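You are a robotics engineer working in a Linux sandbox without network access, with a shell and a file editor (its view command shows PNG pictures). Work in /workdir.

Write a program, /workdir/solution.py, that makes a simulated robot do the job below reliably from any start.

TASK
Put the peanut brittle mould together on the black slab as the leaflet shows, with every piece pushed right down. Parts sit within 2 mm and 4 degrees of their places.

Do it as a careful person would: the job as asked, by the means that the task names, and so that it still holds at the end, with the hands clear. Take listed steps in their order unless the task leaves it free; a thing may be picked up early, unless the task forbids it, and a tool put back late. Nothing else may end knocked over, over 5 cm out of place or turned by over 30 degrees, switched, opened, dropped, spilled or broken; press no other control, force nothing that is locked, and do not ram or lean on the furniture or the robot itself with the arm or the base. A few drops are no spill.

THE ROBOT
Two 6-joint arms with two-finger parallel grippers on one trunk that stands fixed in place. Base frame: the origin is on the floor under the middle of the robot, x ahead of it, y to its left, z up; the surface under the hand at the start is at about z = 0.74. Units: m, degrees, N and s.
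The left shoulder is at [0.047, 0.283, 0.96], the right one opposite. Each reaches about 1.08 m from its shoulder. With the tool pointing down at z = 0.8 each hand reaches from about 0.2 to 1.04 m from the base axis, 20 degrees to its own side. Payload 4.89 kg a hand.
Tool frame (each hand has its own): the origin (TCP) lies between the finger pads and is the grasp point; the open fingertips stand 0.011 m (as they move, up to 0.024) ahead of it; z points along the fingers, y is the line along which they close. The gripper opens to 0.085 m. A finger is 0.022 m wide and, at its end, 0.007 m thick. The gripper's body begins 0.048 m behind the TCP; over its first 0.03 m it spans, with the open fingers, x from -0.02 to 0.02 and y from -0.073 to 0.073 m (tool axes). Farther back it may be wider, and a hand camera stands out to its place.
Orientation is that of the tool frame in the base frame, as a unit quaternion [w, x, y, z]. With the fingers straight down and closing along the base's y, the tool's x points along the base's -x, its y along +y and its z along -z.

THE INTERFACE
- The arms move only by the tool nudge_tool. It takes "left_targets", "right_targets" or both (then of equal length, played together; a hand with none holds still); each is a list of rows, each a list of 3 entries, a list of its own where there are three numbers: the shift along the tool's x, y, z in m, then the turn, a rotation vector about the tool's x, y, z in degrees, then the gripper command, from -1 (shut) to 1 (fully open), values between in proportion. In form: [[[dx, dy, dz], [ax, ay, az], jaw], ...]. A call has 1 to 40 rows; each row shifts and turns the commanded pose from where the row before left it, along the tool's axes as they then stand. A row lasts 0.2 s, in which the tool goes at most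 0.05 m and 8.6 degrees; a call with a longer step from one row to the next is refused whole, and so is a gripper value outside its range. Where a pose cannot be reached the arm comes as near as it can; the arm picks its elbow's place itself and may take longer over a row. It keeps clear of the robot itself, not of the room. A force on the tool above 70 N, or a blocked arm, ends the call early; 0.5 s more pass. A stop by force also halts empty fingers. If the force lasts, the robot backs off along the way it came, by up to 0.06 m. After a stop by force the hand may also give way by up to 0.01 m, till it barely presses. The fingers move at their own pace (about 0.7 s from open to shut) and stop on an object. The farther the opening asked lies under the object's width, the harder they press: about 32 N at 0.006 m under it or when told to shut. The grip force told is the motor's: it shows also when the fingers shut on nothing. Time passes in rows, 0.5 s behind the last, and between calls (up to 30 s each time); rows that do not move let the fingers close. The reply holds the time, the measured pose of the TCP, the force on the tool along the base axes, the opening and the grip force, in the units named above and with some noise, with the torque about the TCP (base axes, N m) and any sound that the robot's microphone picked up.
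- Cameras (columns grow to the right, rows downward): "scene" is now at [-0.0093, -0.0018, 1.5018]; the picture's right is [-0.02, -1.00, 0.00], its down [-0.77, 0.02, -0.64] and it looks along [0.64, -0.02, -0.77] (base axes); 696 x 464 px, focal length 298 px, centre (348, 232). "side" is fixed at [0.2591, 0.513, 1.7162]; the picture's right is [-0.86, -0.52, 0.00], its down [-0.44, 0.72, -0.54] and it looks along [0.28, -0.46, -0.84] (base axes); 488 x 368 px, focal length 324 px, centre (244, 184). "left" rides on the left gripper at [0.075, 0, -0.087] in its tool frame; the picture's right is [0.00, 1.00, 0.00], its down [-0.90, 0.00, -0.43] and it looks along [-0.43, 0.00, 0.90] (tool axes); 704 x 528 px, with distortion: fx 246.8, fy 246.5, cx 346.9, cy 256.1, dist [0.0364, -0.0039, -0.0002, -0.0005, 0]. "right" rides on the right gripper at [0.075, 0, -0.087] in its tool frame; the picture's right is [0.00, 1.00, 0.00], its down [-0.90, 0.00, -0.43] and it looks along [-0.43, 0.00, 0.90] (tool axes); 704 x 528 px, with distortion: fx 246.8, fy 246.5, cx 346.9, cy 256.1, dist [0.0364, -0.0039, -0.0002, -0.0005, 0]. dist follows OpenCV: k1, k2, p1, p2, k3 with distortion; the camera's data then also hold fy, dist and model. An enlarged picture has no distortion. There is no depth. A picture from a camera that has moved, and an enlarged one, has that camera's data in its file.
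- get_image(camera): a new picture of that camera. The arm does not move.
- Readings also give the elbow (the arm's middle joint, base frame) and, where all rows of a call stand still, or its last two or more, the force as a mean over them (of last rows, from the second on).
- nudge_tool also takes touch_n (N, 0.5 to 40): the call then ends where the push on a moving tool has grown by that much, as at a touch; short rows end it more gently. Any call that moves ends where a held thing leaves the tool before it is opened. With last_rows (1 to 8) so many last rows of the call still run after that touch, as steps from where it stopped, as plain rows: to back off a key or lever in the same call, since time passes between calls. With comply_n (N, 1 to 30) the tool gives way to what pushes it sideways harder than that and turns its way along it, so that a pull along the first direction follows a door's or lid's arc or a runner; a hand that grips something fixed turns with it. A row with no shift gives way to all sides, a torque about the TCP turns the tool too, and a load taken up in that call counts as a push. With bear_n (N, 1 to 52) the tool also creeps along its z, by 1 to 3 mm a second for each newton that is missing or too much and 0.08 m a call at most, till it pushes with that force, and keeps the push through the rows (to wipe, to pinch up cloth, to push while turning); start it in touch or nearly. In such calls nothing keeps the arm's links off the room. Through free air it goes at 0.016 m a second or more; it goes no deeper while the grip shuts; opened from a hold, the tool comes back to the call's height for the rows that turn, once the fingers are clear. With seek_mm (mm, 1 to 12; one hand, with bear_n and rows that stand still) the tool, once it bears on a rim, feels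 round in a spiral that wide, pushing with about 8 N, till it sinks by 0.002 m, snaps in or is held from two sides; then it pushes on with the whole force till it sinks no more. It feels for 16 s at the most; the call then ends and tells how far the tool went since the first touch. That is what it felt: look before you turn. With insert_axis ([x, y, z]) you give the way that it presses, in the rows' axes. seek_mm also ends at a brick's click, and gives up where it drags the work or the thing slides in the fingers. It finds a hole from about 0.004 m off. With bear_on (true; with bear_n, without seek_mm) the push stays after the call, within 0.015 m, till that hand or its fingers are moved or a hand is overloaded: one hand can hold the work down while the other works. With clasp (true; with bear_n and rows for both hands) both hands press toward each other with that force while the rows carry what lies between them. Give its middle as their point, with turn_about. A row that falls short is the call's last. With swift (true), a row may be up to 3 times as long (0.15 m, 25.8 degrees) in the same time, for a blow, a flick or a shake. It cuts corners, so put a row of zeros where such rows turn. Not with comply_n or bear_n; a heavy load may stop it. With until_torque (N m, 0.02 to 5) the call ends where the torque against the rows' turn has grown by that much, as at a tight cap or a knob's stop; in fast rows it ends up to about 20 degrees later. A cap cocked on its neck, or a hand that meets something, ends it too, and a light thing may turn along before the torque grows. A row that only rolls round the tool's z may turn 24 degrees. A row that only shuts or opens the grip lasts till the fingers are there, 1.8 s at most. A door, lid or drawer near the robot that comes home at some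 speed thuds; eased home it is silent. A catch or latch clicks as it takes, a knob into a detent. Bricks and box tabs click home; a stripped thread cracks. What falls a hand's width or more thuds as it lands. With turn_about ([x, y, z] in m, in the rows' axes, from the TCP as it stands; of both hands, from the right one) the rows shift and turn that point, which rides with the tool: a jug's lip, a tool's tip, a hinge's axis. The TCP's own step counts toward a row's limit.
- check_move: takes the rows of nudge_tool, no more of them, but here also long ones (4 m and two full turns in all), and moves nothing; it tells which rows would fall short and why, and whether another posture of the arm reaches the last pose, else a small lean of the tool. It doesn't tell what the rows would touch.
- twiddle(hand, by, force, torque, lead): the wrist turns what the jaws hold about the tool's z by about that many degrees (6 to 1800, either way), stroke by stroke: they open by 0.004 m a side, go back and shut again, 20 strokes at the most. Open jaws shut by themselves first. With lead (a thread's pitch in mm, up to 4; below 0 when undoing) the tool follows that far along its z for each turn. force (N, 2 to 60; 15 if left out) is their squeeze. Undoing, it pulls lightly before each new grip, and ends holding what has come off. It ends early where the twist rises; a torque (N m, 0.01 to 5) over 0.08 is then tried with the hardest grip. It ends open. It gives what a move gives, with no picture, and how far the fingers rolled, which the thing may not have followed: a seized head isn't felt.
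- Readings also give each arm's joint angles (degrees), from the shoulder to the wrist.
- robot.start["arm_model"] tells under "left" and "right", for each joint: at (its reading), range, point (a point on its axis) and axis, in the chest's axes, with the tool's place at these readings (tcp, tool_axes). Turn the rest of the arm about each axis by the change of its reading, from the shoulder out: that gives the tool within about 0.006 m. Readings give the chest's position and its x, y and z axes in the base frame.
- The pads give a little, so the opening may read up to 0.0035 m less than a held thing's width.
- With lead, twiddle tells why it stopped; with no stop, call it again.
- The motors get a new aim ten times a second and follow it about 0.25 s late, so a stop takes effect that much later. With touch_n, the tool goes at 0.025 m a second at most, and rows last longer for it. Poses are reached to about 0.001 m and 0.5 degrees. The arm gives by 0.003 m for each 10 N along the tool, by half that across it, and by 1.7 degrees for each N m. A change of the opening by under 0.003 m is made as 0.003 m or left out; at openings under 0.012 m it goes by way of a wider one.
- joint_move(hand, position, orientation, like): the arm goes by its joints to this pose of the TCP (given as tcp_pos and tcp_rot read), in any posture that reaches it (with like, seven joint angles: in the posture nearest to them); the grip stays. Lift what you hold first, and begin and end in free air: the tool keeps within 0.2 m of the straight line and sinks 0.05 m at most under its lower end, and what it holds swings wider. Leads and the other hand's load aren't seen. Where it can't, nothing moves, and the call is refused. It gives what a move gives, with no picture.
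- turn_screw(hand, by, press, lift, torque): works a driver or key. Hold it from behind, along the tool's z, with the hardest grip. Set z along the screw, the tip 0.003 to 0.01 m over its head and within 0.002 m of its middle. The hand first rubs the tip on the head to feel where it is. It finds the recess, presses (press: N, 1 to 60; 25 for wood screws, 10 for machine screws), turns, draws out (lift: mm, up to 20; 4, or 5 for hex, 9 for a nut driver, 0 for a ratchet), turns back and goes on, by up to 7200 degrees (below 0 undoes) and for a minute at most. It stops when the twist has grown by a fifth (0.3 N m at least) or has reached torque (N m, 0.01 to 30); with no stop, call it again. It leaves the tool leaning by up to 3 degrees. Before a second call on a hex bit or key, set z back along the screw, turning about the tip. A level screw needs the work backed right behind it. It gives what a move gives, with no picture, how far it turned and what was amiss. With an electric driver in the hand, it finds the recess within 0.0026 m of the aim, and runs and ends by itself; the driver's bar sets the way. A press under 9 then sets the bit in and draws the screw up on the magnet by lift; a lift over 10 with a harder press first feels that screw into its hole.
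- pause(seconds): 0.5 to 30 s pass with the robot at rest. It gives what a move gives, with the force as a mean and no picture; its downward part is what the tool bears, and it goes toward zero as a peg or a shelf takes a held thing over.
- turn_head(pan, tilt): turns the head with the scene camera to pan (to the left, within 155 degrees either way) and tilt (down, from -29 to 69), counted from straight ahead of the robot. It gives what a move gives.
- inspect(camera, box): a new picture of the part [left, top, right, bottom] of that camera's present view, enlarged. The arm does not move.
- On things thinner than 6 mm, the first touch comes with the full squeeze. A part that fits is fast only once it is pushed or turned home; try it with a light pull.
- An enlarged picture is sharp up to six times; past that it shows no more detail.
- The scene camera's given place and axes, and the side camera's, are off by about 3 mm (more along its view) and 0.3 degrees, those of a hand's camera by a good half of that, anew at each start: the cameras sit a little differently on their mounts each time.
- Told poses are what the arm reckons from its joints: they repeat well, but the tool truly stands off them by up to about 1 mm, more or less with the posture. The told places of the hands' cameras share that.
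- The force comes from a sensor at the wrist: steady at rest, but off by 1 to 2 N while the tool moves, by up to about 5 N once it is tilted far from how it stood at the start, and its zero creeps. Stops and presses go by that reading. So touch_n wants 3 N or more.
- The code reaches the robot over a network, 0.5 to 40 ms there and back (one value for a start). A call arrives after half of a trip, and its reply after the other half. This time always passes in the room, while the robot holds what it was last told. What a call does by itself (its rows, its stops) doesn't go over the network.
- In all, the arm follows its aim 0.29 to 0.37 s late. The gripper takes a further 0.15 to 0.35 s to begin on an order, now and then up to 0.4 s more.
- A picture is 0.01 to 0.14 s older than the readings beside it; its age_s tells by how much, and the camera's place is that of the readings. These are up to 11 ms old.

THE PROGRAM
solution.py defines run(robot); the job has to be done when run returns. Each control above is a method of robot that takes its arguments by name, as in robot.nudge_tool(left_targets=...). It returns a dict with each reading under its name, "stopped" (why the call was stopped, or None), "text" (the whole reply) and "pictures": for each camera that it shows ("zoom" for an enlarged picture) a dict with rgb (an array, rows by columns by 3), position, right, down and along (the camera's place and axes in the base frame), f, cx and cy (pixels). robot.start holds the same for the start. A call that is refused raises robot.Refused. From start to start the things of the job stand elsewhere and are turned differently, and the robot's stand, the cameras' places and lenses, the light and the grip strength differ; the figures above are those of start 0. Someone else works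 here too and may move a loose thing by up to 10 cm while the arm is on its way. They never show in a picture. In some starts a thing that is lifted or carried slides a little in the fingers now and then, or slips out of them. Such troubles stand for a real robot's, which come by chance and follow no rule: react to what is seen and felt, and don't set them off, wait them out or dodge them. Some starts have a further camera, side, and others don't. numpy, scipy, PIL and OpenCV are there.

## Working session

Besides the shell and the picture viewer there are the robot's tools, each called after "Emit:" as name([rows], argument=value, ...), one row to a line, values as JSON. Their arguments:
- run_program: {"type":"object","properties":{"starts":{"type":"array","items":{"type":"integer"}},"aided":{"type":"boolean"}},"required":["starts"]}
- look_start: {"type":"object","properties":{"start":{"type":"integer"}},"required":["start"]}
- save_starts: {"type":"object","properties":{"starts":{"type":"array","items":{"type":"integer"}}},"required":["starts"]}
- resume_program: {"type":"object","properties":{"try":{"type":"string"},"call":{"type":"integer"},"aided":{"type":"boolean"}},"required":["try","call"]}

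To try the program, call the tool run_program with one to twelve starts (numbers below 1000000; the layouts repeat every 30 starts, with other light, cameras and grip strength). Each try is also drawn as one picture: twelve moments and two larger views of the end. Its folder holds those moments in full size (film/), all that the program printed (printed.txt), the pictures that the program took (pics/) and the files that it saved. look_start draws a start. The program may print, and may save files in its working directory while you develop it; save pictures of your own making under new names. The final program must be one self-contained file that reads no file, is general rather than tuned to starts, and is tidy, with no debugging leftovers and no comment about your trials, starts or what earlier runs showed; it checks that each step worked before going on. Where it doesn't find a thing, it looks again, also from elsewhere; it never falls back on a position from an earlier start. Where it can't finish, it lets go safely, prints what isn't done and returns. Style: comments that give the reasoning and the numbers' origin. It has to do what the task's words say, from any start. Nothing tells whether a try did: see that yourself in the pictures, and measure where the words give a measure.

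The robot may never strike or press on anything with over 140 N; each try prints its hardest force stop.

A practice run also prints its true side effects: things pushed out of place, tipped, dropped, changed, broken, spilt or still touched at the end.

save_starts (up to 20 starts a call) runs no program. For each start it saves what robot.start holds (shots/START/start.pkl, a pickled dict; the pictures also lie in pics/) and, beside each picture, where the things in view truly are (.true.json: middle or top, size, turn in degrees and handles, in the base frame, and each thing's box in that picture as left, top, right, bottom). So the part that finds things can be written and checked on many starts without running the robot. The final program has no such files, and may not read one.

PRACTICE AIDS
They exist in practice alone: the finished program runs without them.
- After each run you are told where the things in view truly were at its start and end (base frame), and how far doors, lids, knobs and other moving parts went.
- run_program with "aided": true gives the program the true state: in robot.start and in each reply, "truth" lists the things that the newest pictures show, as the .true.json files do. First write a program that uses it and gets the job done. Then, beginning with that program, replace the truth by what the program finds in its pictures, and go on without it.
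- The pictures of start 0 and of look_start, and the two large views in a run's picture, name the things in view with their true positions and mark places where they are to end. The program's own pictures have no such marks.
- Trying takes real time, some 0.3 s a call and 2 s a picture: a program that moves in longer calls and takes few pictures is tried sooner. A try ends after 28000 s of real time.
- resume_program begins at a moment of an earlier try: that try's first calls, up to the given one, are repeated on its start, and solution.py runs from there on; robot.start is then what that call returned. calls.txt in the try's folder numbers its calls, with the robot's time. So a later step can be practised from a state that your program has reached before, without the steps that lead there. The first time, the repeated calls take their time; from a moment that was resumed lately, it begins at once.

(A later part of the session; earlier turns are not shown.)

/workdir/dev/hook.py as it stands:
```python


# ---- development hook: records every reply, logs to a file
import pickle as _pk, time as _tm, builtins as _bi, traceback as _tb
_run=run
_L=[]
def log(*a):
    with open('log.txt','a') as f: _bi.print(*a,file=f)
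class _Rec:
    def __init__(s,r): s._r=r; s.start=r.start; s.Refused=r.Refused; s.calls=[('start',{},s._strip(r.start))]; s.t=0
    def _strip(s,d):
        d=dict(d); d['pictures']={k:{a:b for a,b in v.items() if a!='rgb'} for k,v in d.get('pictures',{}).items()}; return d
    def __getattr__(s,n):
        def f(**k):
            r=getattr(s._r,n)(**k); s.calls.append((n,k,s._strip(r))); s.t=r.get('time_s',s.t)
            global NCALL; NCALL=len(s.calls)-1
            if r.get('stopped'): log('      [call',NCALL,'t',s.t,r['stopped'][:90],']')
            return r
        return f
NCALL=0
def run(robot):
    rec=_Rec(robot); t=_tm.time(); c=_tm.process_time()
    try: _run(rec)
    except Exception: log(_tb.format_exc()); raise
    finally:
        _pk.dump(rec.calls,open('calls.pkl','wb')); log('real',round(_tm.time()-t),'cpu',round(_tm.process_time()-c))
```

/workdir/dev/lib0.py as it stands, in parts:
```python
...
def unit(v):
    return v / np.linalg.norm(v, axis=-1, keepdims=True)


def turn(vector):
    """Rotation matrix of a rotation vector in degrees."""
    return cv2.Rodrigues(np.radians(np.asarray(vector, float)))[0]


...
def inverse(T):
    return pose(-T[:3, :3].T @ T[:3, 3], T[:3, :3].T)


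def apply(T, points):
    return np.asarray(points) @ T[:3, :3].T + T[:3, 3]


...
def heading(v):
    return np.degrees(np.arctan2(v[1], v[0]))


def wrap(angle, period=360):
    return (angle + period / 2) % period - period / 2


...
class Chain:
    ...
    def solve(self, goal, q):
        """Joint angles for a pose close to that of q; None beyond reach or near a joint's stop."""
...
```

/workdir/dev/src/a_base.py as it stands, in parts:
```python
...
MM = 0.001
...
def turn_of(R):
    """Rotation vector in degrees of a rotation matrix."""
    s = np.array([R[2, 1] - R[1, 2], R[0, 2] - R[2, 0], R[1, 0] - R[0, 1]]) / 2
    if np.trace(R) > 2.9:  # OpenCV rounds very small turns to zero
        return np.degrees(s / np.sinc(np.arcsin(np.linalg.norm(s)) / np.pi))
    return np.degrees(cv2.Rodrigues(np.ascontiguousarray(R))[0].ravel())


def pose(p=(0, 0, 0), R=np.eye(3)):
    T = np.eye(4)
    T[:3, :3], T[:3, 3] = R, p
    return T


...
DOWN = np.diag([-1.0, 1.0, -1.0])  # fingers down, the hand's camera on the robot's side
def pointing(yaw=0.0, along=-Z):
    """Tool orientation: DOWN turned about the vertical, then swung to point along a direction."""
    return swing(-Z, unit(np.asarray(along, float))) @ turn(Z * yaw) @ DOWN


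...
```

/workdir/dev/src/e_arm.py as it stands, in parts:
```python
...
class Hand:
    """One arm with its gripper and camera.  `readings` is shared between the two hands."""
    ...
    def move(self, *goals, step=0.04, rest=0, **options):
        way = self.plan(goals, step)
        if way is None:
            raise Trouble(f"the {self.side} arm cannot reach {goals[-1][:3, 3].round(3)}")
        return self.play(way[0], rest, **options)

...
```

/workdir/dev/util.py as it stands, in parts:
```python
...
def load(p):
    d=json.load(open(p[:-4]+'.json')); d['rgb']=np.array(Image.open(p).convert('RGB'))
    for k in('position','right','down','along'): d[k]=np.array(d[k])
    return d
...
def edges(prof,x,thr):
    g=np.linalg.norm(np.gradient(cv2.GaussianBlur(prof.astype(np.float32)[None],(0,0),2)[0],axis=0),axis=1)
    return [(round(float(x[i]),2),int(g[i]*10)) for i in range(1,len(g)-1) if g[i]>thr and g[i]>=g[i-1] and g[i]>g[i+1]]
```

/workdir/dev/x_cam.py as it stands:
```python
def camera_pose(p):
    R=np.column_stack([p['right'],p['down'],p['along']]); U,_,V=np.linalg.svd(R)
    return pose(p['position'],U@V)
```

```bash
cd /workdir; cat runs/006_start0/log.txt
```

```text
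arrive [-0.7  0.5  0.3 -0.1  0.1  0. ]
rest [-0.7  0.6  0.3 -0.1  0.1  0. ]
x [-0.7, 0.3, 0.3, 0.3, 0.3, 0.3, 1.2, 1.3, 1.3, 1.3, 1.2, 1.2, 0.5, 0.5, 0.5, 0.4, 0.4, -0.8]
y [0.7, 0.7, 1.7, 1.7, 1.7, 2.6, 2.6, 2.6, 2.6, 2.6, 2.6, 2.6, 1.6, 1.6, 1.6, 1.6, 0.8, 0.8]
z [0.4, 0.4, 0.4, 0.4, 1.3, 1.3, 1.3, 1.3, 1.3, 1.3, 1.3, 1.3, 1.3, 1.3, 0.5, 0.5, 0.5, 0.5]
step 1 1 [-0.6  0.7  0.4 -0.1  0.1  0. ] [-0.6  0.7  0.4 -0.1  0.1  0. ]
step 1 2 [-0.6  0.5  0.5 -0.1  0.1  0. ] [-1.1  0.7  0.3 -0.1  0.1  0. ]
step 1 4 [-0.5  0.7  0.5 -0.1  0.2  0. ] [ 0.3  0.7  0.4 -0.1  0.1  0. ]
step 1 10 [-0.4  0.4 -0.5 -0.1  0.2  0. ] [-0.6  0.6  0.5 -0.1  0.1  0. ]
step 6 1 [-0.4  0.7  0.4 -0.1  0.1  0. ] [-0.3  0.7  0.5 -0.1  0.1  0. ]
step 6 2 [-0.4  0.7  0.3 -0.1  0.1  0. ] [-0.4  0.8  0.6 -0.1  0.1  0. ]
step 6 4 [-0.1  0.6 -0.1 -0.1  0.2  0. ] [-0.5  0.7  0.  -0.1  0.1  0. ]
step 6 10 [ 0.4  0.4  0.  -0.1  0.2  0. ] [ 0.2  0.4  0.3 -0.1  0.1  0. ]
bob [ 0.3 -0.5 -0. ] -0.39 [-0.2  0.9  0.  -0.1  0.1 -0.1] [-0.4  1.  -0.4 -0.1  0.2 -0.1]
bob [0.6 0.8 0. ] 0.18 [-0.4  0.8  0.3 -0.1  0.2 -0.2] [-0.3  0.9  0.  -0.1  0.2 -0.2]
bob [0.1 0.9 0. ] -0.4 [-0.3  0.8  0.  -0.2  0.2 -0.1] [-1.   0.8 -0.3 -0.2  0.2 -0.1]
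bob [ 0.7 -0.9  0. ] -0.26 [-0.5  0.5  0.5 -0.2  0.2 -0.2] [-0.4  0.7  0.  -0.2  0.2 -0.2]
bob [ 0.7  0.1 -0. ] -0.06 [-0.6  0.4  0.3 -0.2  0.2  0.1] [-0.7  0.6  0.1 -0.2  0.2  0.1]
bob [-0.9 -0.8  0. ] 0.12 [-0.4  0.3 -0.2 -0.2  0.2 -0.1] [-0.5  0.1  0.5 -0.2  0.2 -0.1]
bob [ 0.2 -0.2  0. ] 0.38 [-0.5  0.5  0.1 -0.2  0.2  0.1] [-0.3  0.7 -0.5 -0.2  0.2  0.1]
bob [0.4 0.3 0. ] -0.09 [-0.9  0.5  0.4 -0.2  0.2  0.1] [-0.4  0.4  0.1 -0.2  0.2  0.1]
real 110 cpu 0
```

```bash
cd /workdir; cat dev/src/a_base.py dev/x_cam.py dev/src/e_arm.py > solution.py; cat >> solution.py <<'E'
def run(robot):
    rd=dict(robot.start); L=Hand(robot,'left',rd); h=Hand(robot,'right',rd)
    def send(rows,rest=2,**k):
        r=robot.nudge_tool(right_targets=[[list(map(float,a)),list(map(float,b)),0] for a,b in rows]+[[[0,0,0],[0,0,0],0]]*rest,**k); rd.update(r)
    def e(T): return ' '.join('%.1f'%v for v in np.r_[(h.pose[:3,3]-T[:3,3])*1000,turn_of(h.pose[:3,:3]@T[:3,:3].T)].round(1)+0)
    L.move(pose([0.45,0.4,1.05],DOWN))
    T=pose([0.6,-0.02,0.86],pointing(40.2)); h.opening=0.0425
    h.move(T,rest=3); log('arrive',e(T))
    O=np.zeros(3)
    for i in range(12): send([(X*0.25*MM,O)]); log('tool x',e(T))
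    for i in range(6): send([(O,Z*0.2)]); log('tool yaw',e(T))
    for i in range(6): send([(O,X*0.2)]); log('tool roll',e(T))
    for i in range(6): send([(Y*0.25*MM,O)],touch_n=5); log('touch y',e(T))
    for i in range(6): send([(Y*0.25*MM,O)],comply_n=10); log('comply y',e(T))
    from scipy.spatial.transform import Rotation as Ro
    for o,y in (([0,0,0],0),([.3,0,0],.2),([.6,.3,0],.3),([.6,.6,.3],-.2),([0,.3,0],.1)):
        G=pose(T[:3,3]+np.array(o)*MM,pointing(40+y)); q=Ro.from_matrix(G[:3,:3]).as_quat()
        try:
            r=robot.joint_move(hand='right',position=G[:3,3].tolist(),orientation=[q[3],q[0],q[1],q[2]],like=rd['right_joint angles']); rd.update(r); a=e(G); t=r['time_s']
            send([]); b=e(G); send([(Z*0.002,O)]*3); log('jm',o,y,t,'|',a,'|',b,'|',e(G))
        except robot.Refused as x: log(x)
E
cat dev/hook.py >> solution.py
```

```text
(no output)
```

Emit:
run_program(starts=[0], aided=true)

```text
start 0: the program ran to its end; ended at 66 s after 53 calls; force stops 0; side effects: none; picture: runs/007_start0/film.png
truly, at the start (base frame, m): stone slab middle [0.603, 0.045, 0.759], turned -88.0 degrees; grooved rail middle [0.663, 0.458, 0.76], turned -18.0 degrees; grooved rail middle [0.651, 0.349, 0.764], turned 179.0 degrees; long divider middle [0.649, 0.301, 0.764], turned -1.0 degrees; long divider middle [0.648, 0.257, 0.764], turned -1.0 degrees; end wall middle [0.637, -0.372, 0.764], turned -8.0 degrees; end wall middle [0.588, -0.479, 0.759], turned 44.0 degrees; short divider middle [0.664, -0.177, 0.764], turned -8.0 degrees; short divider middle [0.659, -0.216, 0.764], turned -8.0 degrees; short divider middle [0.653, -0.255, 0.764], turned -8.0 degrees; short divider middle [0.648, -0.293, 0.764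], turned -8.0 degrees; short divider middle [0.642, -0.332, 0.764], turned -8.0 degrees; divider board middle [0.647, -0.296, 0.75], turned -98.0 degrees; rail board middle [0.65, 0.331, 0.75], turned -91.0 degrees; leaflet middle [0.918, 0.047, 0.873], turned -89.0 degrees
truly, at the end (base frame, m): stone slab middle [0.603, 0.045, 0.759], turned -88.0 degrees; grooved rail middle [0.663, 0.458, 0.76], turned -18.0 degrees; grooved rail middle [0.651, 0.349, 0.764], turned 179.0 degrees; long divider middle [0.649, 0.301, 0.764], turned -1.0 degrees; long divider middle [0.648, 0.257, 0.764], turned -1.0 degrees; end wall middle [0.637, -0.372, 0.764], turned -8.0 degrees; end wall middle [0.588, -0.479, 0.759], turned 44.0 degrees; short divider middle [0.664, -0.177, 0.764], turned -8.0 degrees; short divider middle [0.659, -0.216, 0.764], turned -8.0 degrees; short divider middle [0.653, -0.255, 0.764], turned -8.0 degrees; short divider middle [0.648, -0.293, 0.764], turned -8.0 degrees; short divider middle [0.642, -0.332, 0.764], turned -8.0 degrees; divider board middle [0.647, -0.296, 0.75], turned -98.0 degrees; leaflet middle [0.918, 0.047, 0.873], turned -89.0 degrees; rail board middle [0.65, 0.331, 0.75], turned -91.0 degrees
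```

```bash
cd /workdir; cat runs/007_start0/log.txt
```

```text
arrive -0.2 0.2 -0.3 0.2 0.2 -0.4
tool x -0.3 0.1 -0.3 0.2 0.2 -0.4
tool x -0.3 0.1 -0.2 0.2 0.2 -0.4
tool x -0.2 -0.8 -0.5 0.2 0.2 -0.4
tool x -0.2 -0.8 -0.5 0.2 0.2 -0.4
tool x -0.2 -0.8 -0.5 0.2 0.2 -0.4
tool x -0.2 -0.8 -0.6 0.2 0.2 -0.4
tool x -1.4 -0.7 -0.3 0.2 0.2 -0.4
tool x -1.4 -0.7 -0.3 0.2 0.2 -0.4
tool x -1.4 -0.7 -0.3 0.2 0.2 -0.4
tool x -1.1 -1.9 -0.2 0.2 0.2 -0.4
tool x -1.1 -1.9 -0.2 0.2 0.2 -0.4
tool x -1.1 -1.9 -0.2 0.2 0.2 -0.4
tool yaw -1.1 -1.9 -0.2 0.2 0.2 -0.4
tool yaw -1.1 -1.9 -0.2 0.2 0.2 -0.4
tool yaw -1.1 -1.9 -0.2 0.2 0.2 -0.4
tool yaw -1.1 -1.9 -0.2 0.2 0.2 -0.9
tool yaw -1.1 -1.9 -0.2 0.2 0.2 -0.9
tool yaw -1.1 -1.9 -0.2 0.2 0.1 -1.4
tool roll -1.4 -1.8 -0.4 -0.4 -0.3 -1.4
tool roll -1.4 -1.8 -0.4 -0.4 -0.3 -1.4
tool roll -1.4 -1.8 -0.4 -0.4 -0.3 -1.4
tool roll -1.3 -1.8 -0.4 -0.4 -0.3 -1.4
tool roll -1.5 -1.7 -0.4 -0.9 -0.8 -1.4
tool roll -1.5 -1.7 -0.4 -0.9 -0.8 -1.4
touch y -1.5 -1.7 -0.4 -0.9 -0.8 -1.4
touch y -1.5 -1.7 -0.4 -0.9 -0.8 -1.4
touch y -1.5 -1.7 -0.4 -0.9 -0.8 -1.4
touch y -2.6 -1.5 -0.4 -0.9 -0.8 -1.4
touch y -2.6 -0.5 -0.6 -0.9 -0.8 -1.4
touch y -2.6 -0.6 -0.6 -0.9 -0.8 -1.4
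comply y -2.6 -0.6 -0.6 -0.9 -0.8 -1.4
comply y -2.6 -0.6 -0.6 -0.9 -0.8 -1.4
comply y -2.6 -0.6 -0.6 -0.9 -0.8 -1.4
comply y -2.6 -0.6 -0.6 -0.9 -0.8 -1.4
comply y -2.6 -0.6 -0.6 -0.9 -0.8 -1.4
comply y -3.6 0.7 -0.5 -0.9 -0.8 -1.4
jm [0, 0, 0] 0 50.4 | 0.1 -0.1 0.0 -0.1 -0.3 0.0 | 0.3 0.3 -0.2 -0.3 -0.2 0.0 | 0.4 0.0 -6.4 -0.3 -0.2 0.0
jm [0.3, 0, 0] 0.2 53.8 | 0.0 0.2 0.2 -0.1 -0.3 -0.2 | -0.1 0.2 0.0 -0.3 -0.2 -0.2 | 0.0 0.1 -6.5 -0.3 -0.2 -0.2
jm [0.6, 0.3, 0] 0.3 57.1 | 0.0 -0.2 0.1 -0.1 -0.3 -0.3 | -0.1 -0.3 -0.1 -0.3 -0.2 -0.3 | -0.6 -0.2 -6.5 -0.3 -0.2 -0.3
jm [0.6, 0.6, 0.3] -0.2 60.5 | -0.1 -0.2 0.1 -0.1 -0.3 0.2 | -0.3 -0.3 0.1 -0.3 -0.2 0.2 | -0.3 0.0 -6.0 -0.3 -0.2 0.2
jm [0, 0.3, 0] 0.1 63.9 | 0.5 0.1 0.2 -0.1 -0.3 -0.1 | 0.4 0.0 0.0 -0.3 -0.2 -0.1 | 0.1 0.0 -5.7 -0.3 -0.2 -0.1
real 61 cpu 0
```

```bash
cd /workdir
cat > dev/src/b_shapes.py <<'E'
# --------------------------------------------------------------------------------------- shapes
# Sizes were measured in enlarged pictures of the parts.  In a piece's own frame x runs along it,
# y through its thickness and z up, as it stands in the mould.

TABLE_Z = 0.740
HEIGHT = 28 * MM                  # of every piece
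PIN_X, PIN_Y, PIN_HEIGHT = 127 * MM, 73 * MM, 20 * MM
WALL_X, LONG_Y = 108.5 * MM, 21 * MM
SHORT_XS = 35 * MM * np.arange(-2, 3)
NARROW, WIDE = 4.2 * MM, 11.2 * MM  # slots: 0.6 mm of play to each side of a 3 or 10 mm piece


def box(centre, half, R=np.eye(3)):
    return pose(centre, R), np.array(half, float)


class Shape:
    """A solid as boxes (for hiding and for collisions) and as points on its edges (for fitting).

    Each edge point has the edge's direction and the normals of the two faces that meet there.
    """

    def __init__(self, name, half, wooden=False, rounding=0.0):
        self.name, self.half, self.wooden, self.rounding = name, np.array(half) * MM, wooden, rounding
        self.boxes = []
        self.edges = np.zeros((0, 4, 3))

    def add_edge(self, a, b, normal_a, normal_b):
        length = np.linalg.norm(b - a)
        # Short edges alone fix a piece lengthwise, so they get more points; corners are blurred.
        count = int(np.ceil(length / ((4 if length > 20 * MM else 1.5) * MM)))
        rim = min(0.3, (0.8 * MM + 1.5 * self.rounding) / length)
        rows = [[a + t * (b - a), unit(b - a), normal_a, normal_b] for t in np.linspace(rim, 1 - rim, count)]
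        self.edges = np.concatenate([self.edges, rows])

    def add_circle(self, centre, radius, face, wall_sign):
        for angle in range(0, 360, 20):
            out = turn(Z * angle)[:, 0]
            row = [centre + radius * out, np.cross(Z, out), face, wall_sign * out]
            self.edges = np.concatenate([self.edges, [row]])

    def extrude(self, across, depth=0.0, upper=(), lower=()):
        """Build the solid from its outline in x and `across`, with (x, width) notches in two sides."""
        v, w = np.eye(3)[across], np.eye(3)[3 - across]
        hx, hv, hw = self.half[0], self.half[across], self.half[3 - across]
        outline = []
        for side, notches in ((-1, lower), (1, upper)):  # anticlockwise
            outline.append((side * hx, side * hv))
            for x, width in sorted(notches, reverse=side > 0):
                first, last, floor = x + side * width / 2, x - side * width / 2, side * (hv - depth)
                outline += [(first, side * hv), (first, floor), (last, floor), (last, side * hv)]
            outline.append((-side * hx, side * hv))
        corners = np.array([x * X + y * v for x, y in outline])
        runs = unit(np.roll(corners, -1, axis=0) - corners)
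        normals = np.outer(runs @ v, X) - np.outer(runs @ X, v)
        for i, a in enumerate(corners):
            b = corners[(i + 1) % len(corners)]
            for side in (-1, 1):
                self.add_edge(a + side * hw * w, b + side * hw * w, normals[i], side * w)
            if runs[i - 1] @ normals[i] > 0:  # inner corners hardly show
                self.add_edge(a - hw * w, a + hw * w, normals[i - 1], normals[i])
        cuts = np.unique(corners[:, 0])
        for first, last in zip(cuts, cuts[1:]):
            mid = (first + last) / 2
            top, foot = (hv - depth * any(abs(mid - x) < width / 2 for x, width in notches)
                         for notches in (upper, lower))
            self.boxes.append(box(mid * X + (top - foot) / 2 * v,
                                  (last - first) / 2 * X + (top + foot) / 2 * v + hw * w))
        return self

    def add_blocks(self, centres, half):
        self.boxes += [box(np.array(c) * MM, np.array(half) * MM) for c in centres]
        return self


def make_shapes():
    for_short = [(x, NARROW) for x in SHORT_XS]
    for_long = [(y, NARROW) for y in (-LONG_Y, LONG_Y)]
    for_walls = [(x, WIDE) for x in (-WALL_X, WALL_X)]
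    rail = Shape("rail", (138, 10, 14), wooden=True).extrude(1, 6 * MM, upper=for_short + for_walls)
    wall = Shape("end wall", (68.4, 5, 14), wooden=True).extrude(2, HEIGHT / 2, upper=for_long)
    long = Shape("long divider", (121, 1.5, 14)).extrude(2, HEIGHT / 2, upper=for_short, lower=for_walls)
    short = Shape("short divider", (68.4, 1.5, 14)).extrude(2, HEIGHT / 2, lower=for_long)
    slab = Shape("slab", (150, 100, 9), rounding=1.5 * MM).extrude(1)
    for a, b in itertools.product((-1, 1), repeat=2):
        rail.add_circle(a * PIN_X * X + b * HEIGHT / 2 * Z, 4.6 * MM, b * Z, -1)
        foot = np.array([a * PIN_X, b * PIN_Y, slab.half[2]])
        slab.boxes.append(box(foot + PIN_HEIGHT / 2 * Z, (3.5 * MM, 3.5 * MM, PIN_HEIGHT / 2)))
    rail_board = Shape("rail board", (100, 150, 5), rounding=1.5 * MM).extrude(1)
    divider_board = Shape("divider board", (140, 85, 5), rounding=1.5 * MM).extrude(1)
    return rail, wall, long, short, slab, rail_board, divider_board


RAIL, WALL, LONG, SHORT, SLAB, RAIL_BOARD, DIVIDER_BOARD = make_shapes()
CORNERS = np.array(list(itertools.product((-1, 1), repeat=3)))


class Body:
    """A shape at a pose in the base frame."""

    def __init__(self, shape, T):
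        self.shape, self.T = shape, T

    @property
    def centre(self):
        return self.T[:3, 3]

    @property
    def corners(self):
        return apply(self.T, CORNERS * self.shape.half)

    def boxes(self):
        return [(self.T @ T, half) for T, half in self.shape.boxes]


def fingertip(gap):
    """How far the fingertips stand ahead of the TCP: they swing on links 57.5 mm long."""
    return np.sqrt(0.0575 ** 2 - (gap / 2 - 0.0057) ** 2) - 0.033


def gripper_boxes(gap):
    """The gripper in its tool frame: the two pads first, then the links and the body."""
    tip, y = fingertip(gap), gap / 2

    def link(side, a, b, half_width, half_thickness):
        a, b = np.array([0, side * a[0], a[1]]), np.array([0, side * b[0], b[1]])
        run = unit(b - a)
        return box((a + b) / 2, (half_width, half_thickness, np.linalg.norm(b - a) / 2 + half_thickness / 2),
                   np.column_stack([X, np.cross(run, X), run]))

    knuckle = (y + 0.0255, tip - 0.051)
    elbow = (0.0555 + 0.08 * gap, -0.0635 - 0.28 * gap)
    boxes = [box((0, side * (y + 0.0035), tip - 0.019), (0.011, 0.0035, 0.019)) for side in (-1, 1)]
    for side in (-1, 1):
        boxes += [link(side, (y + 0.007, tip - 0.022), (y + 0.009, tip - 0.045), 0.009, 0.006),
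                  link(side, (y + 0.009, tip - 0.042), knuckle, 0.0135, 0.007),
                  link(side, knuckle, elbow, 0.0135, 0.007),
                  link(side, (y + 0.0075, tip - 0.0445), (0.0132, -0.0775), 0.0195, 0.006),
                  link(side, elbow, (0.03, -0.0835), 0.0135, 0.007)]
    return boxes + [box((0, 0, -0.08), (0.03, 0.04, 0.017)), box((0, 0, -0.16), (0.038, 0.04, 0.07))]


def depth_in(points, boxes):
    """For each point, how deep it lies in the boxes (negative: how far outside, by their faces)."""
    frames, halves = np.array([T for T, _ in boxes]), np.array([half for _, half in boxes])
    local = (points[None] - frames[:, None, :3, 3]) @ frames[:, :3, :3]
    return (halves[:, None] - np.abs(local)).min(axis=2).max(axis=0)


E
cat > dev/src/c_vision.py <<'E'
# --------------------------------------------------------------------------------------- vision

def camera_pose(picture):
    left, _, right = np.linalg.svd(np.column_stack([picture[k] for k in ("right", "down", "along")]))
    return pose(picture["position"], left @ right)


class View:
    """A picture without distortion, with its camera's pose and its edge pixels."""

    def __init__(self, picture, correction=np.eye(4), hidden_by=()):
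        self.T = camera_pose(picture) @ correction
        self.f, self.middle = picture["f"], np.array([picture["cx"], picture["cy"]]) - 0.5
        rgb = np.asarray(picture["rgb"], np.float32)
        self.size = np.array(rgb.shape[1::-1])
        self.rgb = cv2.GaussianBlur(rgb, (0, 0), 1.0)
        self.free = np.zeros(rgb.shape[:2], np.uint8)
        self.free[3:-3, 3:-3] = 1
        for T, half in hidden_by:
            uv, depth = self.project(apply(T, CORNERS * (half + MM)))
            if depth.min() > 0.01:
                cv2.fillConvexPoly(self.free, cv2.convexHull(uv.round().astype(np.int32)), 0)
        self.find_edge_pixels()

    @property
    def eye(self):
        return self.T[:3, 3]

    def project(self, points):
        local = (points - self.eye) @ self.T[:3, :3]
        return self.middle + self.f * local[..., :2] / np.maximum(local[..., 2:], 1e-3), local[..., 2]

    def rays(self, uv):
        return unit(np.concatenate([(uv - self.middle) / self.f, np.ones_like(uv[..., :1])], -1)) @ self.T[:3, :3].T

    def at(self, image, uv):
        column, row = np.moveaxis(np.clip(np.rint(uv), 0, self.size - 1).astype(np.intp), -1, 0)
        return image[row, column]

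    def find_edge_pixels(self):
        # Logarithms make an edge's strength independent of the light; hue counts more than
        # brightness since wood on wood differs mostly in hue and shadows mostly in brightness.
        r, g, b = cv2.split(np.log(self.rgb + 20))
        self.channels = [(r + g + b) / 3, cv2.GaussianBlur(1.2 * (r - g), (0, 0), 0.7),
                         cv2.GaussianBlur(0.7 * (g - b), (0, 0), 0.7)]
        gx, gy = (np.array([cv2.Scharr(c, -1, i, 1 - i) / 32 for c in self.channels]) for i in (1, 0))
        xx, xy, yy = (gx * gx).sum(0), (gx * gy).sum(0), (gy * gy).sum(0)
        angle = np.arctan2(2 * xy, xx - yy) / 2
        slope = np.sqrt((xx + yy + np.hypot(xx - yy, 2 * xy)) / 2)
        nx, ny = np.cos(angle), np.sin(angle)
        v, u = np.indices(slope.shape, np.float32)
        ahead, behind = (cv2.remap(slope, u + s * nx, v + s * ny, cv2.INTER_LINEAR) for s in (1, -1))
        floor = max(2.5 * np.median(slope), 0.008)  # most pixels hold nothing but grain
        ridge = (slope > floor) & (slope >= ahead) & (slope > behind) & (self.free > 0)
        ridge[0, 0] = True
        offset = (ahead - behind)[ridge] / (2 * (2 * slope - ahead - behind)[ridge] + 1e-9)
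        self.edge_normal = np.column_stack([nx[ridge], ny[ridge]])
        self.edge_at = np.column_stack([u[ridge], v[ridge]]) + self.edge_normal * offset[:, None]
        self.edge_strength = slope[ridge] ** 2 / (slope[ridge] ** 2 + (2 * floor) ** 2)
        _, labels = cv2.distanceTransformWithLabels((~ridge).astype(np.uint8), cv2.DIST_L2, 5,
                                                    labelType=cv2.DIST_LABEL_PIXEL)
        self.nearest_edge = labels - 1

    def locate(self, points, directions):
        """Pixel, picture normal and pixels per metre of edge points."""
        uv, depth = self.project(points)
        run = self.project(points + directions * MM)[0] - uv
        return uv, unit(run[..., ::-1] * (1, -1) + 1e-9), self.f / np.maximum(depth, 1e-3)

    def edge_near(self, uv, normal):
        """The nearest edge pixel: its offset along the normal, and how well it suits that edge."""
        index = self.at(self.nearest_edge, uv)
        to = self.edge_at[index] - uv
        offset = (to * normal).sum(-1)
        aside = (to * to).sum(-1) - offset ** 2
        agreement = (self.edge_normal[index] * normal).sum(-1) ** 2
        return offset, self.edge_strength[index] * agreement ** 6 * (aside < 2.5)

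    def response(self, uv, normal, slack):
        """From 0 to 1: whether the picture has an edge here, within `slack` pixels."""
        offset, suits = self.edge_near(uv, normal)
        return suits * np.exp(-0.5 * (offset / slack) ** 2)

    def overhead(self, z, centre, half, cell):
        """The level plane at z seen from above: colours, where they are valid, and the places."""
        axes = [np.arange(c - h, c + h, cell) for c, h in zip(centre, half)]
        places = np.stack(np.broadcast_arrays(axes[0][None], axes[1][:, None], z), -1)
        uv = self.project(places)[0].astype(np.float32)
        return cv2.remap(self.rgb, uv, None, cv2.INTER_LINEAR), self.at(self.free, uv) > 0, places


def hidden(points, eye, bodies):
    """Which points have a body between them and the eye."""
    result = np.zeros(len(points), bool)
    for body in bodies:
        start, ends = apply(inverse(body.T), eye), apply(inverse(body.T), points)
        centres, halves = (np.array(v) for v in zip(*[(T[:3, 3], half) for T, half in body.shape.boxes]))
        low, high = centres - halves, centres + halves
        # Shrunk a little, so that a body doesn't hide the edges that it merely touches.
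        inset = 0.2 * MM + body.shape.rounding
        low[:, 1:] += inset
        high[:, 1:] -= inset
        low[:, 0] += inset
        high[:, 0] -= inset

        def crosses(low, high, ends):
            a, b = ((side[:, None] - start) / (ends - start + 1e-12) for side in (low, high))
            enter, leave = np.minimum(a, b).max(-1), np.maximum(a, b).min(-1)
            return ((enter < leave) & (enter < 1) & (leave > 0)).any(0)

        near = np.flatnonzero(crosses(low.min(0)[None], high.max(0)[None], ends))
        result[near] |= crosses(low, high, ends[near])
    return result


def visible_edges(body, view, others=()):
    """The body's edge points that the view should show, in its own frame, and their directions."""
    point, direction, a, b = np.moveaxis(body.shape.edges, 1, 0)
    sight = unit(apply(inverse(body.T), view.eye) - point)
    facing_a, facing_b = (sight * a).sum(1) > 0, (sight * b).sum(1) > 0
    keep = (facing_a | facing_b) & (np.abs((sight * direction).sum(1)) < 0.9)
    if body.shape.rounding:  # a rounded edge is sharp only in outline, where the ray grazes it
        keep &= facing_a != facing_b
        out = unit(np.cross(sight, direction))
        out *= np.sign((out * (a + b)).sum(1))[:, None]
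        point = point + body.shape.rounding * (out - a - b)
    world = apply(body.T, point)
    keep &= view.at(view.free, view.project(world)[0]) > 0
    keep[keep] = ~hidden(world[keep], view.eye, [body, *(o for o in others if o is not body)])
    return point[keep], direction[keep]


def fit(bodies, views, others=(), reach=3 * MM, cameras=()):
    """Move bodies (and cameras) till their edges lie on the pictures' edges.

    bodies:  (body, sigma) pairs; sigma says how far it may be off, as three shifts in mm and
             three turns in degrees along its own axes.
    cameras: (views, sigma) pairs; these views share one error of the camera's mounting.
    Each model point is drawn to all edge pixels within reach, ever more to the nearest.
    Returns the correction found for each camera.
    """
    movers = [[body] for body, _ in bodies] + [group for group, _ in cameras]
    sigma = np.concatenate([np.r_[np.array(s[:3]) * MM, np.radians(s[3:])] for _, s in (*bodies, *cameras)])
    first = [[thing.T for thing in group] for group in movers]
    state = np.zeros(len(sigma))
    scene = [*others, *(body for body, _ in bodies if body not in others)]
    widths = np.geomspace(reach / 2, 0.1 * MM, 7)
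    for stage, width in enumerate(widths):
        if stage % 3 == 0:
            seen = [(i, view, *visible_edges(body, view, scene))
                    for i, (body, _) in enumerate(bodies) for view in views]
        terms = []
        for i, view, point, direction in seen:
            if not len(point):
                continue
            T = bodies[i][0].T
            world = apply(T, point)
            uv, normal, scale = view.locate(world, direction @ T[:3, :3].T)
            blur = np.hypot(width * scale, 0.6)
            steps = 1.5 * np.arange(-int(blur.max() * 1.7) - 1, int(blur.max() * 1.7) + 2)
            offset, suits = view.edge_near(uv[:, None] + steps[:, None] * normal[:, None], normal[:, None])
            # How the pixel moves along the normal as the point moves: `pull`, in the base frame.
            pull = np.column_stack([normal, -((uv - view.middle) * normal).sum(1) / view.f])
            pull = scale[:, None] * pull @ view.T[:3, :3].T
            J = np.zeros((len(point), len(sigma)))
            blocks = [(i, T, 1)] + [(len(bodies) + k, view.T, -1)
                                    for k, (group, _) in enumerate(cameras) if view in group]
            for k, frame, sign in blocks:
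                J[:, 6 * k:6 * k + 3] = sign * pull @ frame[:3, :3]
                J[:, 6 * k + 3:6 * k + 6] = sign * np.cross(world - frame[:3, 3], pull) @ frame[:3, :3]
            terms.append((J, offset + steps, suits * (np.abs(offset) <= 0.75), blur, 0.4 * MM * scale + 0.4))
        step = np.zeros(len(sigma))
        for _ in range(5):
            H, g = np.diag(sigma ** -2.0), -state / sigma ** 2
            for J, offset, suits, blur, noise in terms:
                share = suits * np.exp(-0.5 * ((offset - (J @ step)[:, None]) / blur[:, None]) ** 2)
                share /= (share.sum(1, keepdims=True) + 0.15) * noise[:, None] ** 2
                H += J.T @ (J * share.sum(1)[:, None])
                g += J.T @ (share * offset).sum(1)
            step = np.linalg.solve(H, g)
        state += step
        changes = [pose(s[:3], turn(np.degrees(s[3:]))) for s in state.reshape(-1, 6)]
        for group, starts, change in zip(movers, first, changes):
            for thing, T in zip(group, starts):
                thing.T = T @ change
    return changes[len(bodies):]


def edge_responses(body, views, others=()):
    """How well each visible edge point is met, and whether its edge runs across the body."""
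    responses, across = [np.zeros(0)], [np.zeros(0, bool)]
    for view in views:
        point, direction = visible_edges(body, view, others)
        uv, normal, scale = view.locate(apply(body.T, point), direction @ body.T[:3, :3].T)
        responses.append(view.response(uv, normal, np.hypot(0.35 * MM * scale, 0.7)))
        across.append(np.abs(direction[:, 0]) < 0.9)
    return np.concatenate(responses), np.concatenate(across)


def support(body, views, others=()):
    """The mean edge response along the body and across it."""
    response, across = edge_responses(body, views, others)
    return tuple(response[part].sum() / (part.sum() + 3) for part in (~across, across))


def darkness(rgb, valid):
    grey = rgb.mean(-1)
    return np.clip(1.6 - 1.6 * grey / np.median(grey[valid]), 0, 0.6) / 0.6


def yellowness(rgb, valid):
    """Pale wood has far less blue than green, unlike table, slab and paper."""
    tint = np.log((rgb[..., 1] + 5) / (rgb[..., 2] + 5))
    return np.clip((tint - np.median(tint[valid]) - 0.08) / 0.15, 0, 1)


def find_plate(view, shape, likeness, centre, half):
    """Find the slab or a board as the rectangle that is alike inside and unlike around it."""
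    cell = 4 * MM
    rgb, valid, places = view.overhead(TABLE_Z + 2 * shape.half[2], centre, half, cell)
    image = np.where(valid, likeness(rgb, valid), 0.3).astype(np.float32)
    grid = np.moveaxis(np.mgrid[-52:53, -52:53][::-1] * cell, 0, -1)
    best = (0, None)
    for yaw in range(-180, 0, 3):
        outside = (np.abs(grid @ turn(Z * yaw)[:2, :2]) - shape.half[:2]).max(-1)
        inner, rim, ring = outside < 0, (outside < 0) & (outside > -0.02), (outside > 0) & (outside < 0.02)
        kernel = (inner / inner.sum() + rim / rim.sum()) / 2 - ring / ring.sum()
        score = cv2.filter2D(image, -1, kernel.astype(np.float32), borderType=cv2.BORDER_CONSTANT)
        if score.max() > best[0]:
            spot = places[np.unravel_index(score.argmax(), score.shape)]
            best = (score.max(), Body(shape, pose(spot - shape.half[2] * Z, turn(Z * yaw))))
    return best[1] if best[0] > 0.4 else None


def find_left_edge(view, slab):
    """The y at which the green table top ends; the room's wall stands just beyond it."""
    cell, window = 2 * MM, 50
    rgb, valid, places = view.overhead(TABLE_Z, slab.centre[:2] + (0.17, 0.62), (0.14, 0.33), cell)
    green = np.log(rgb + 5) @ (-0.7, 1, -0.3)
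    rows = np.flatnonzero(valid.sum(1) > 20)
    profile = np.array([np.median(green[row, valid[row]]) for row in rows])
    drops = [np.median(profile[i - window:i]) - np.median(profile[i:i + window])
             + profile[i - 6:i].mean() - profile[i:i + 6].mean() for i in range(window, len(rows) - 15)]
    return places[rows[window + np.argmax(drops)], 0, 1] if drops and max(drops) > 0.05 else None


E
cat > dev/dbg.py <<'E'
import pickle,glob,json,time,sys
from PIL import Image
sys.path.insert(0,'/workdir/dev')
from util import load
def lib(*names):
    src=''.join(open(f).read() for f in sorted(glob.glob('/workdir/dev/src/*.py')) if not names or f.split('/')[-1][0] in names)
    open('/workdir/dev/_lib.py','w').write(src); import _lib; return _lib
def overlay(L,view,bodies,scale=1,others=None,mask=True):
    np,cv2=L.np,L.cv2
    im=view.rgb.clip(0,255).astype(np.uint8)
    im=cv2.resize(im,None,fx=scale,fy=scale,interpolation=cv2.INTER_CUBIC)
    if mask:
        cs,_=cv2.findContours(cv2.resize(view.free,None,fx=scale,fy=scale,interpolation=0),cv2.RETR_LIST,cv2.CHAIN_APPROX_SIMPLE); cv2.drawContours(im,cs,-1,(0,128,255),1)
    for b in bodies:
        p,d=L.visible_edges(b,view,bodies if others is None else others)
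        uv,n,sc=view.locate(L.apply(b.T,p),d@b.T[:3,:3].T); r=view.response(uv,n,np.hypot(.35e-3*sc,.7))
        for q,k in zip((uv+.5)*scale-.5,r):
            x,y=int(round(q[0])),int(round(q[1])); im[max(y-(scale>1),0):y+1,max(x-(scale>1),0):x+1]=(0,255,0) if k>.35 else (255,0,255)
    return im
def save(ims,cols,path='/workdir/pics/m0.png'):
    import numpy as np
    h=max(i.shape[0] for i in ims); w=max(i.shape[1] for i in ims); W=np.zeros((h*((len(ims)+cols-1)//cols),w*cols,3),np.uint8)
    for k,i in enumerate(ims): W[k//cols*h:k//cols*h+i.shape[0],k%cols*w:k%cols*w+i.shape[1]]=i
    Image.fromarray(W).save(path)
def calls(run):
    """recorded calls with their pictures; each reply gets 'rd' = readings so far"""
    import numpy as np
    c=pickle.load(open(run+'/calls.pkl','rb')); fs=sorted(glob.glob(run+'/pics/*.png')); rest=[f for f in fs if not f.split('/')[-1].startswith('000')]; rd={}
    for i,(n,k,r) in enumerate(c):
        rd={**rd,**r}; r['rd']=rd
        for cam,p in r['pictures'].items(): p['file']=f'{run}/pics/000_{cam}.png' if i==0 else rest.pop(0)
    return c
def pic(p):
    import numpy as np
    return {**p,'rgb':np.array(Image.open(p['file']).convert('RGB'))}
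def show(L,b):
    R=b.T[:3,:3]; np=L.np
    return '%-13s %s yaw %7.2f pitch %5.2f roll %6.2f'%(b.shape.name,(b.centre*1000).round(1),L.heading(R[:,0]),np.degrees(np.arcsin(R[2,0])),np.degrees(np.arctan2(R[2,1],R[2,2])))
E
cat > dev/t1.py <<'E'
from dbg import *; L=lib(); from _lib import *
for s in range(20):
    st=pickle.load(open(f'/workdir/shots/{s}/start.pkl','rb')); t=time.time()
    v=View(st['pictures']['scene']); tr={x['name']:x for x in json.load(open(f'/workdir/shots/{s}/pics/000_scene.true.json'))['things']}
    out=[]
    slab=find_plate(v,SLAB,darkness,(0.65,0),(0.35,0.5))
    for b,n in ((slab,'stone slab'),(find_plate(v,RAIL_BOARD,yellowness,(0.65,0),(0.35,0.8)),'rail board'),(find_plate(v,DIVIDER_BOARD,yellowness,(0.65,slab.centre[1]-.4),(0.35,0.4)),'divider board')):
        out.append(None if b is None else (((b.centre-tr[n]['centre'])[:2]*1000).round().tolist(),round(wrap(heading(b.T[:3,0])-tr[n]['yaw'],180))))
    print(s,out,np.round(find_left_edge(v,slab),3),round(time.time()-t,1))
c=calls('/workdir/runs/005_start0'); ims=[]
for n,k,r in c:
    if n=='get_image' and k['camera']=='left':
        p=pic(r['pictures']['left']); K=np.array([[p['f'],0,p['cx']-.5],[0,p['fy'],p['cy']-.5],[0,0,1]]); p['rgb']=cv2.undistort((255*(p['rgb']/255)**.6).astype(np.uint8),K,np.array(p['dist']))
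        h=Hand(None,'left',dict(c[0][2])); h.readings.update(r['rd'])
        v=View(p,hidden_by=[(h.pose@T,hf) for T,hf in gripper_boxes(h.gap)]); ims.append(overlay(L,v,[])[230:])
save([ims[0],ims[1],ims[2],ims[4]],2)
E
cd dev; python3 t1.py
```

```text
0 [([-3.0, -5.0], -2), ([-2.0, -3.0], 1), ([1.0, -4.0], 2)] 0.624 0.7
1 [([338.0, 253.0], 4), ([-1.0, 0.0], 1), ([-3.0, 0.0], -1)] 0.738 0.7
2 [([-5.0, 3.0], 1), ([-1.0, 2.0], 1), ([-1.0, 3.0], 1)] 0.73 0.7
3 [([-24.0, 2.0], 1), ([-25.0, -6.0], -2), ([-25.0, 7.0], 0)] 0.716 0.6
4 [([0.0, 3.0], 1), ([3.0, -8.0], -1), ([5.0, -3.0], -1)] 0.57 0.6
5 [([-7.0, 0.0], 5), ([-3.0, -1.0], -1), ([0.0, 0.0], -1)] 0.58 0.6
6 [([-11.0, 2.0], -4), ([-8.0, -9.0], -1), ([-14.0, -3.0], 0)] 0.668 0.6Traceback (most recent call last):
  File "/workdir/dev/t1.py", line 9, in <module>
    print(s,out,np.round(find_left_edge(v,slab),3),round(time.time()-t,1))
                ~~~~~~~~^^^^^^^^^^^^^^^^^^^^^^^^^^
    return _wrapfunc(a, 'round', decimals=decimals, out=out)
    return _wrapit(obj, method, *args, **kwds)
    result = getattr(arr, method)(*args, **kwds)
TypeError: unsupported operand type(s) for *: 'NoneType' and 'float'
```

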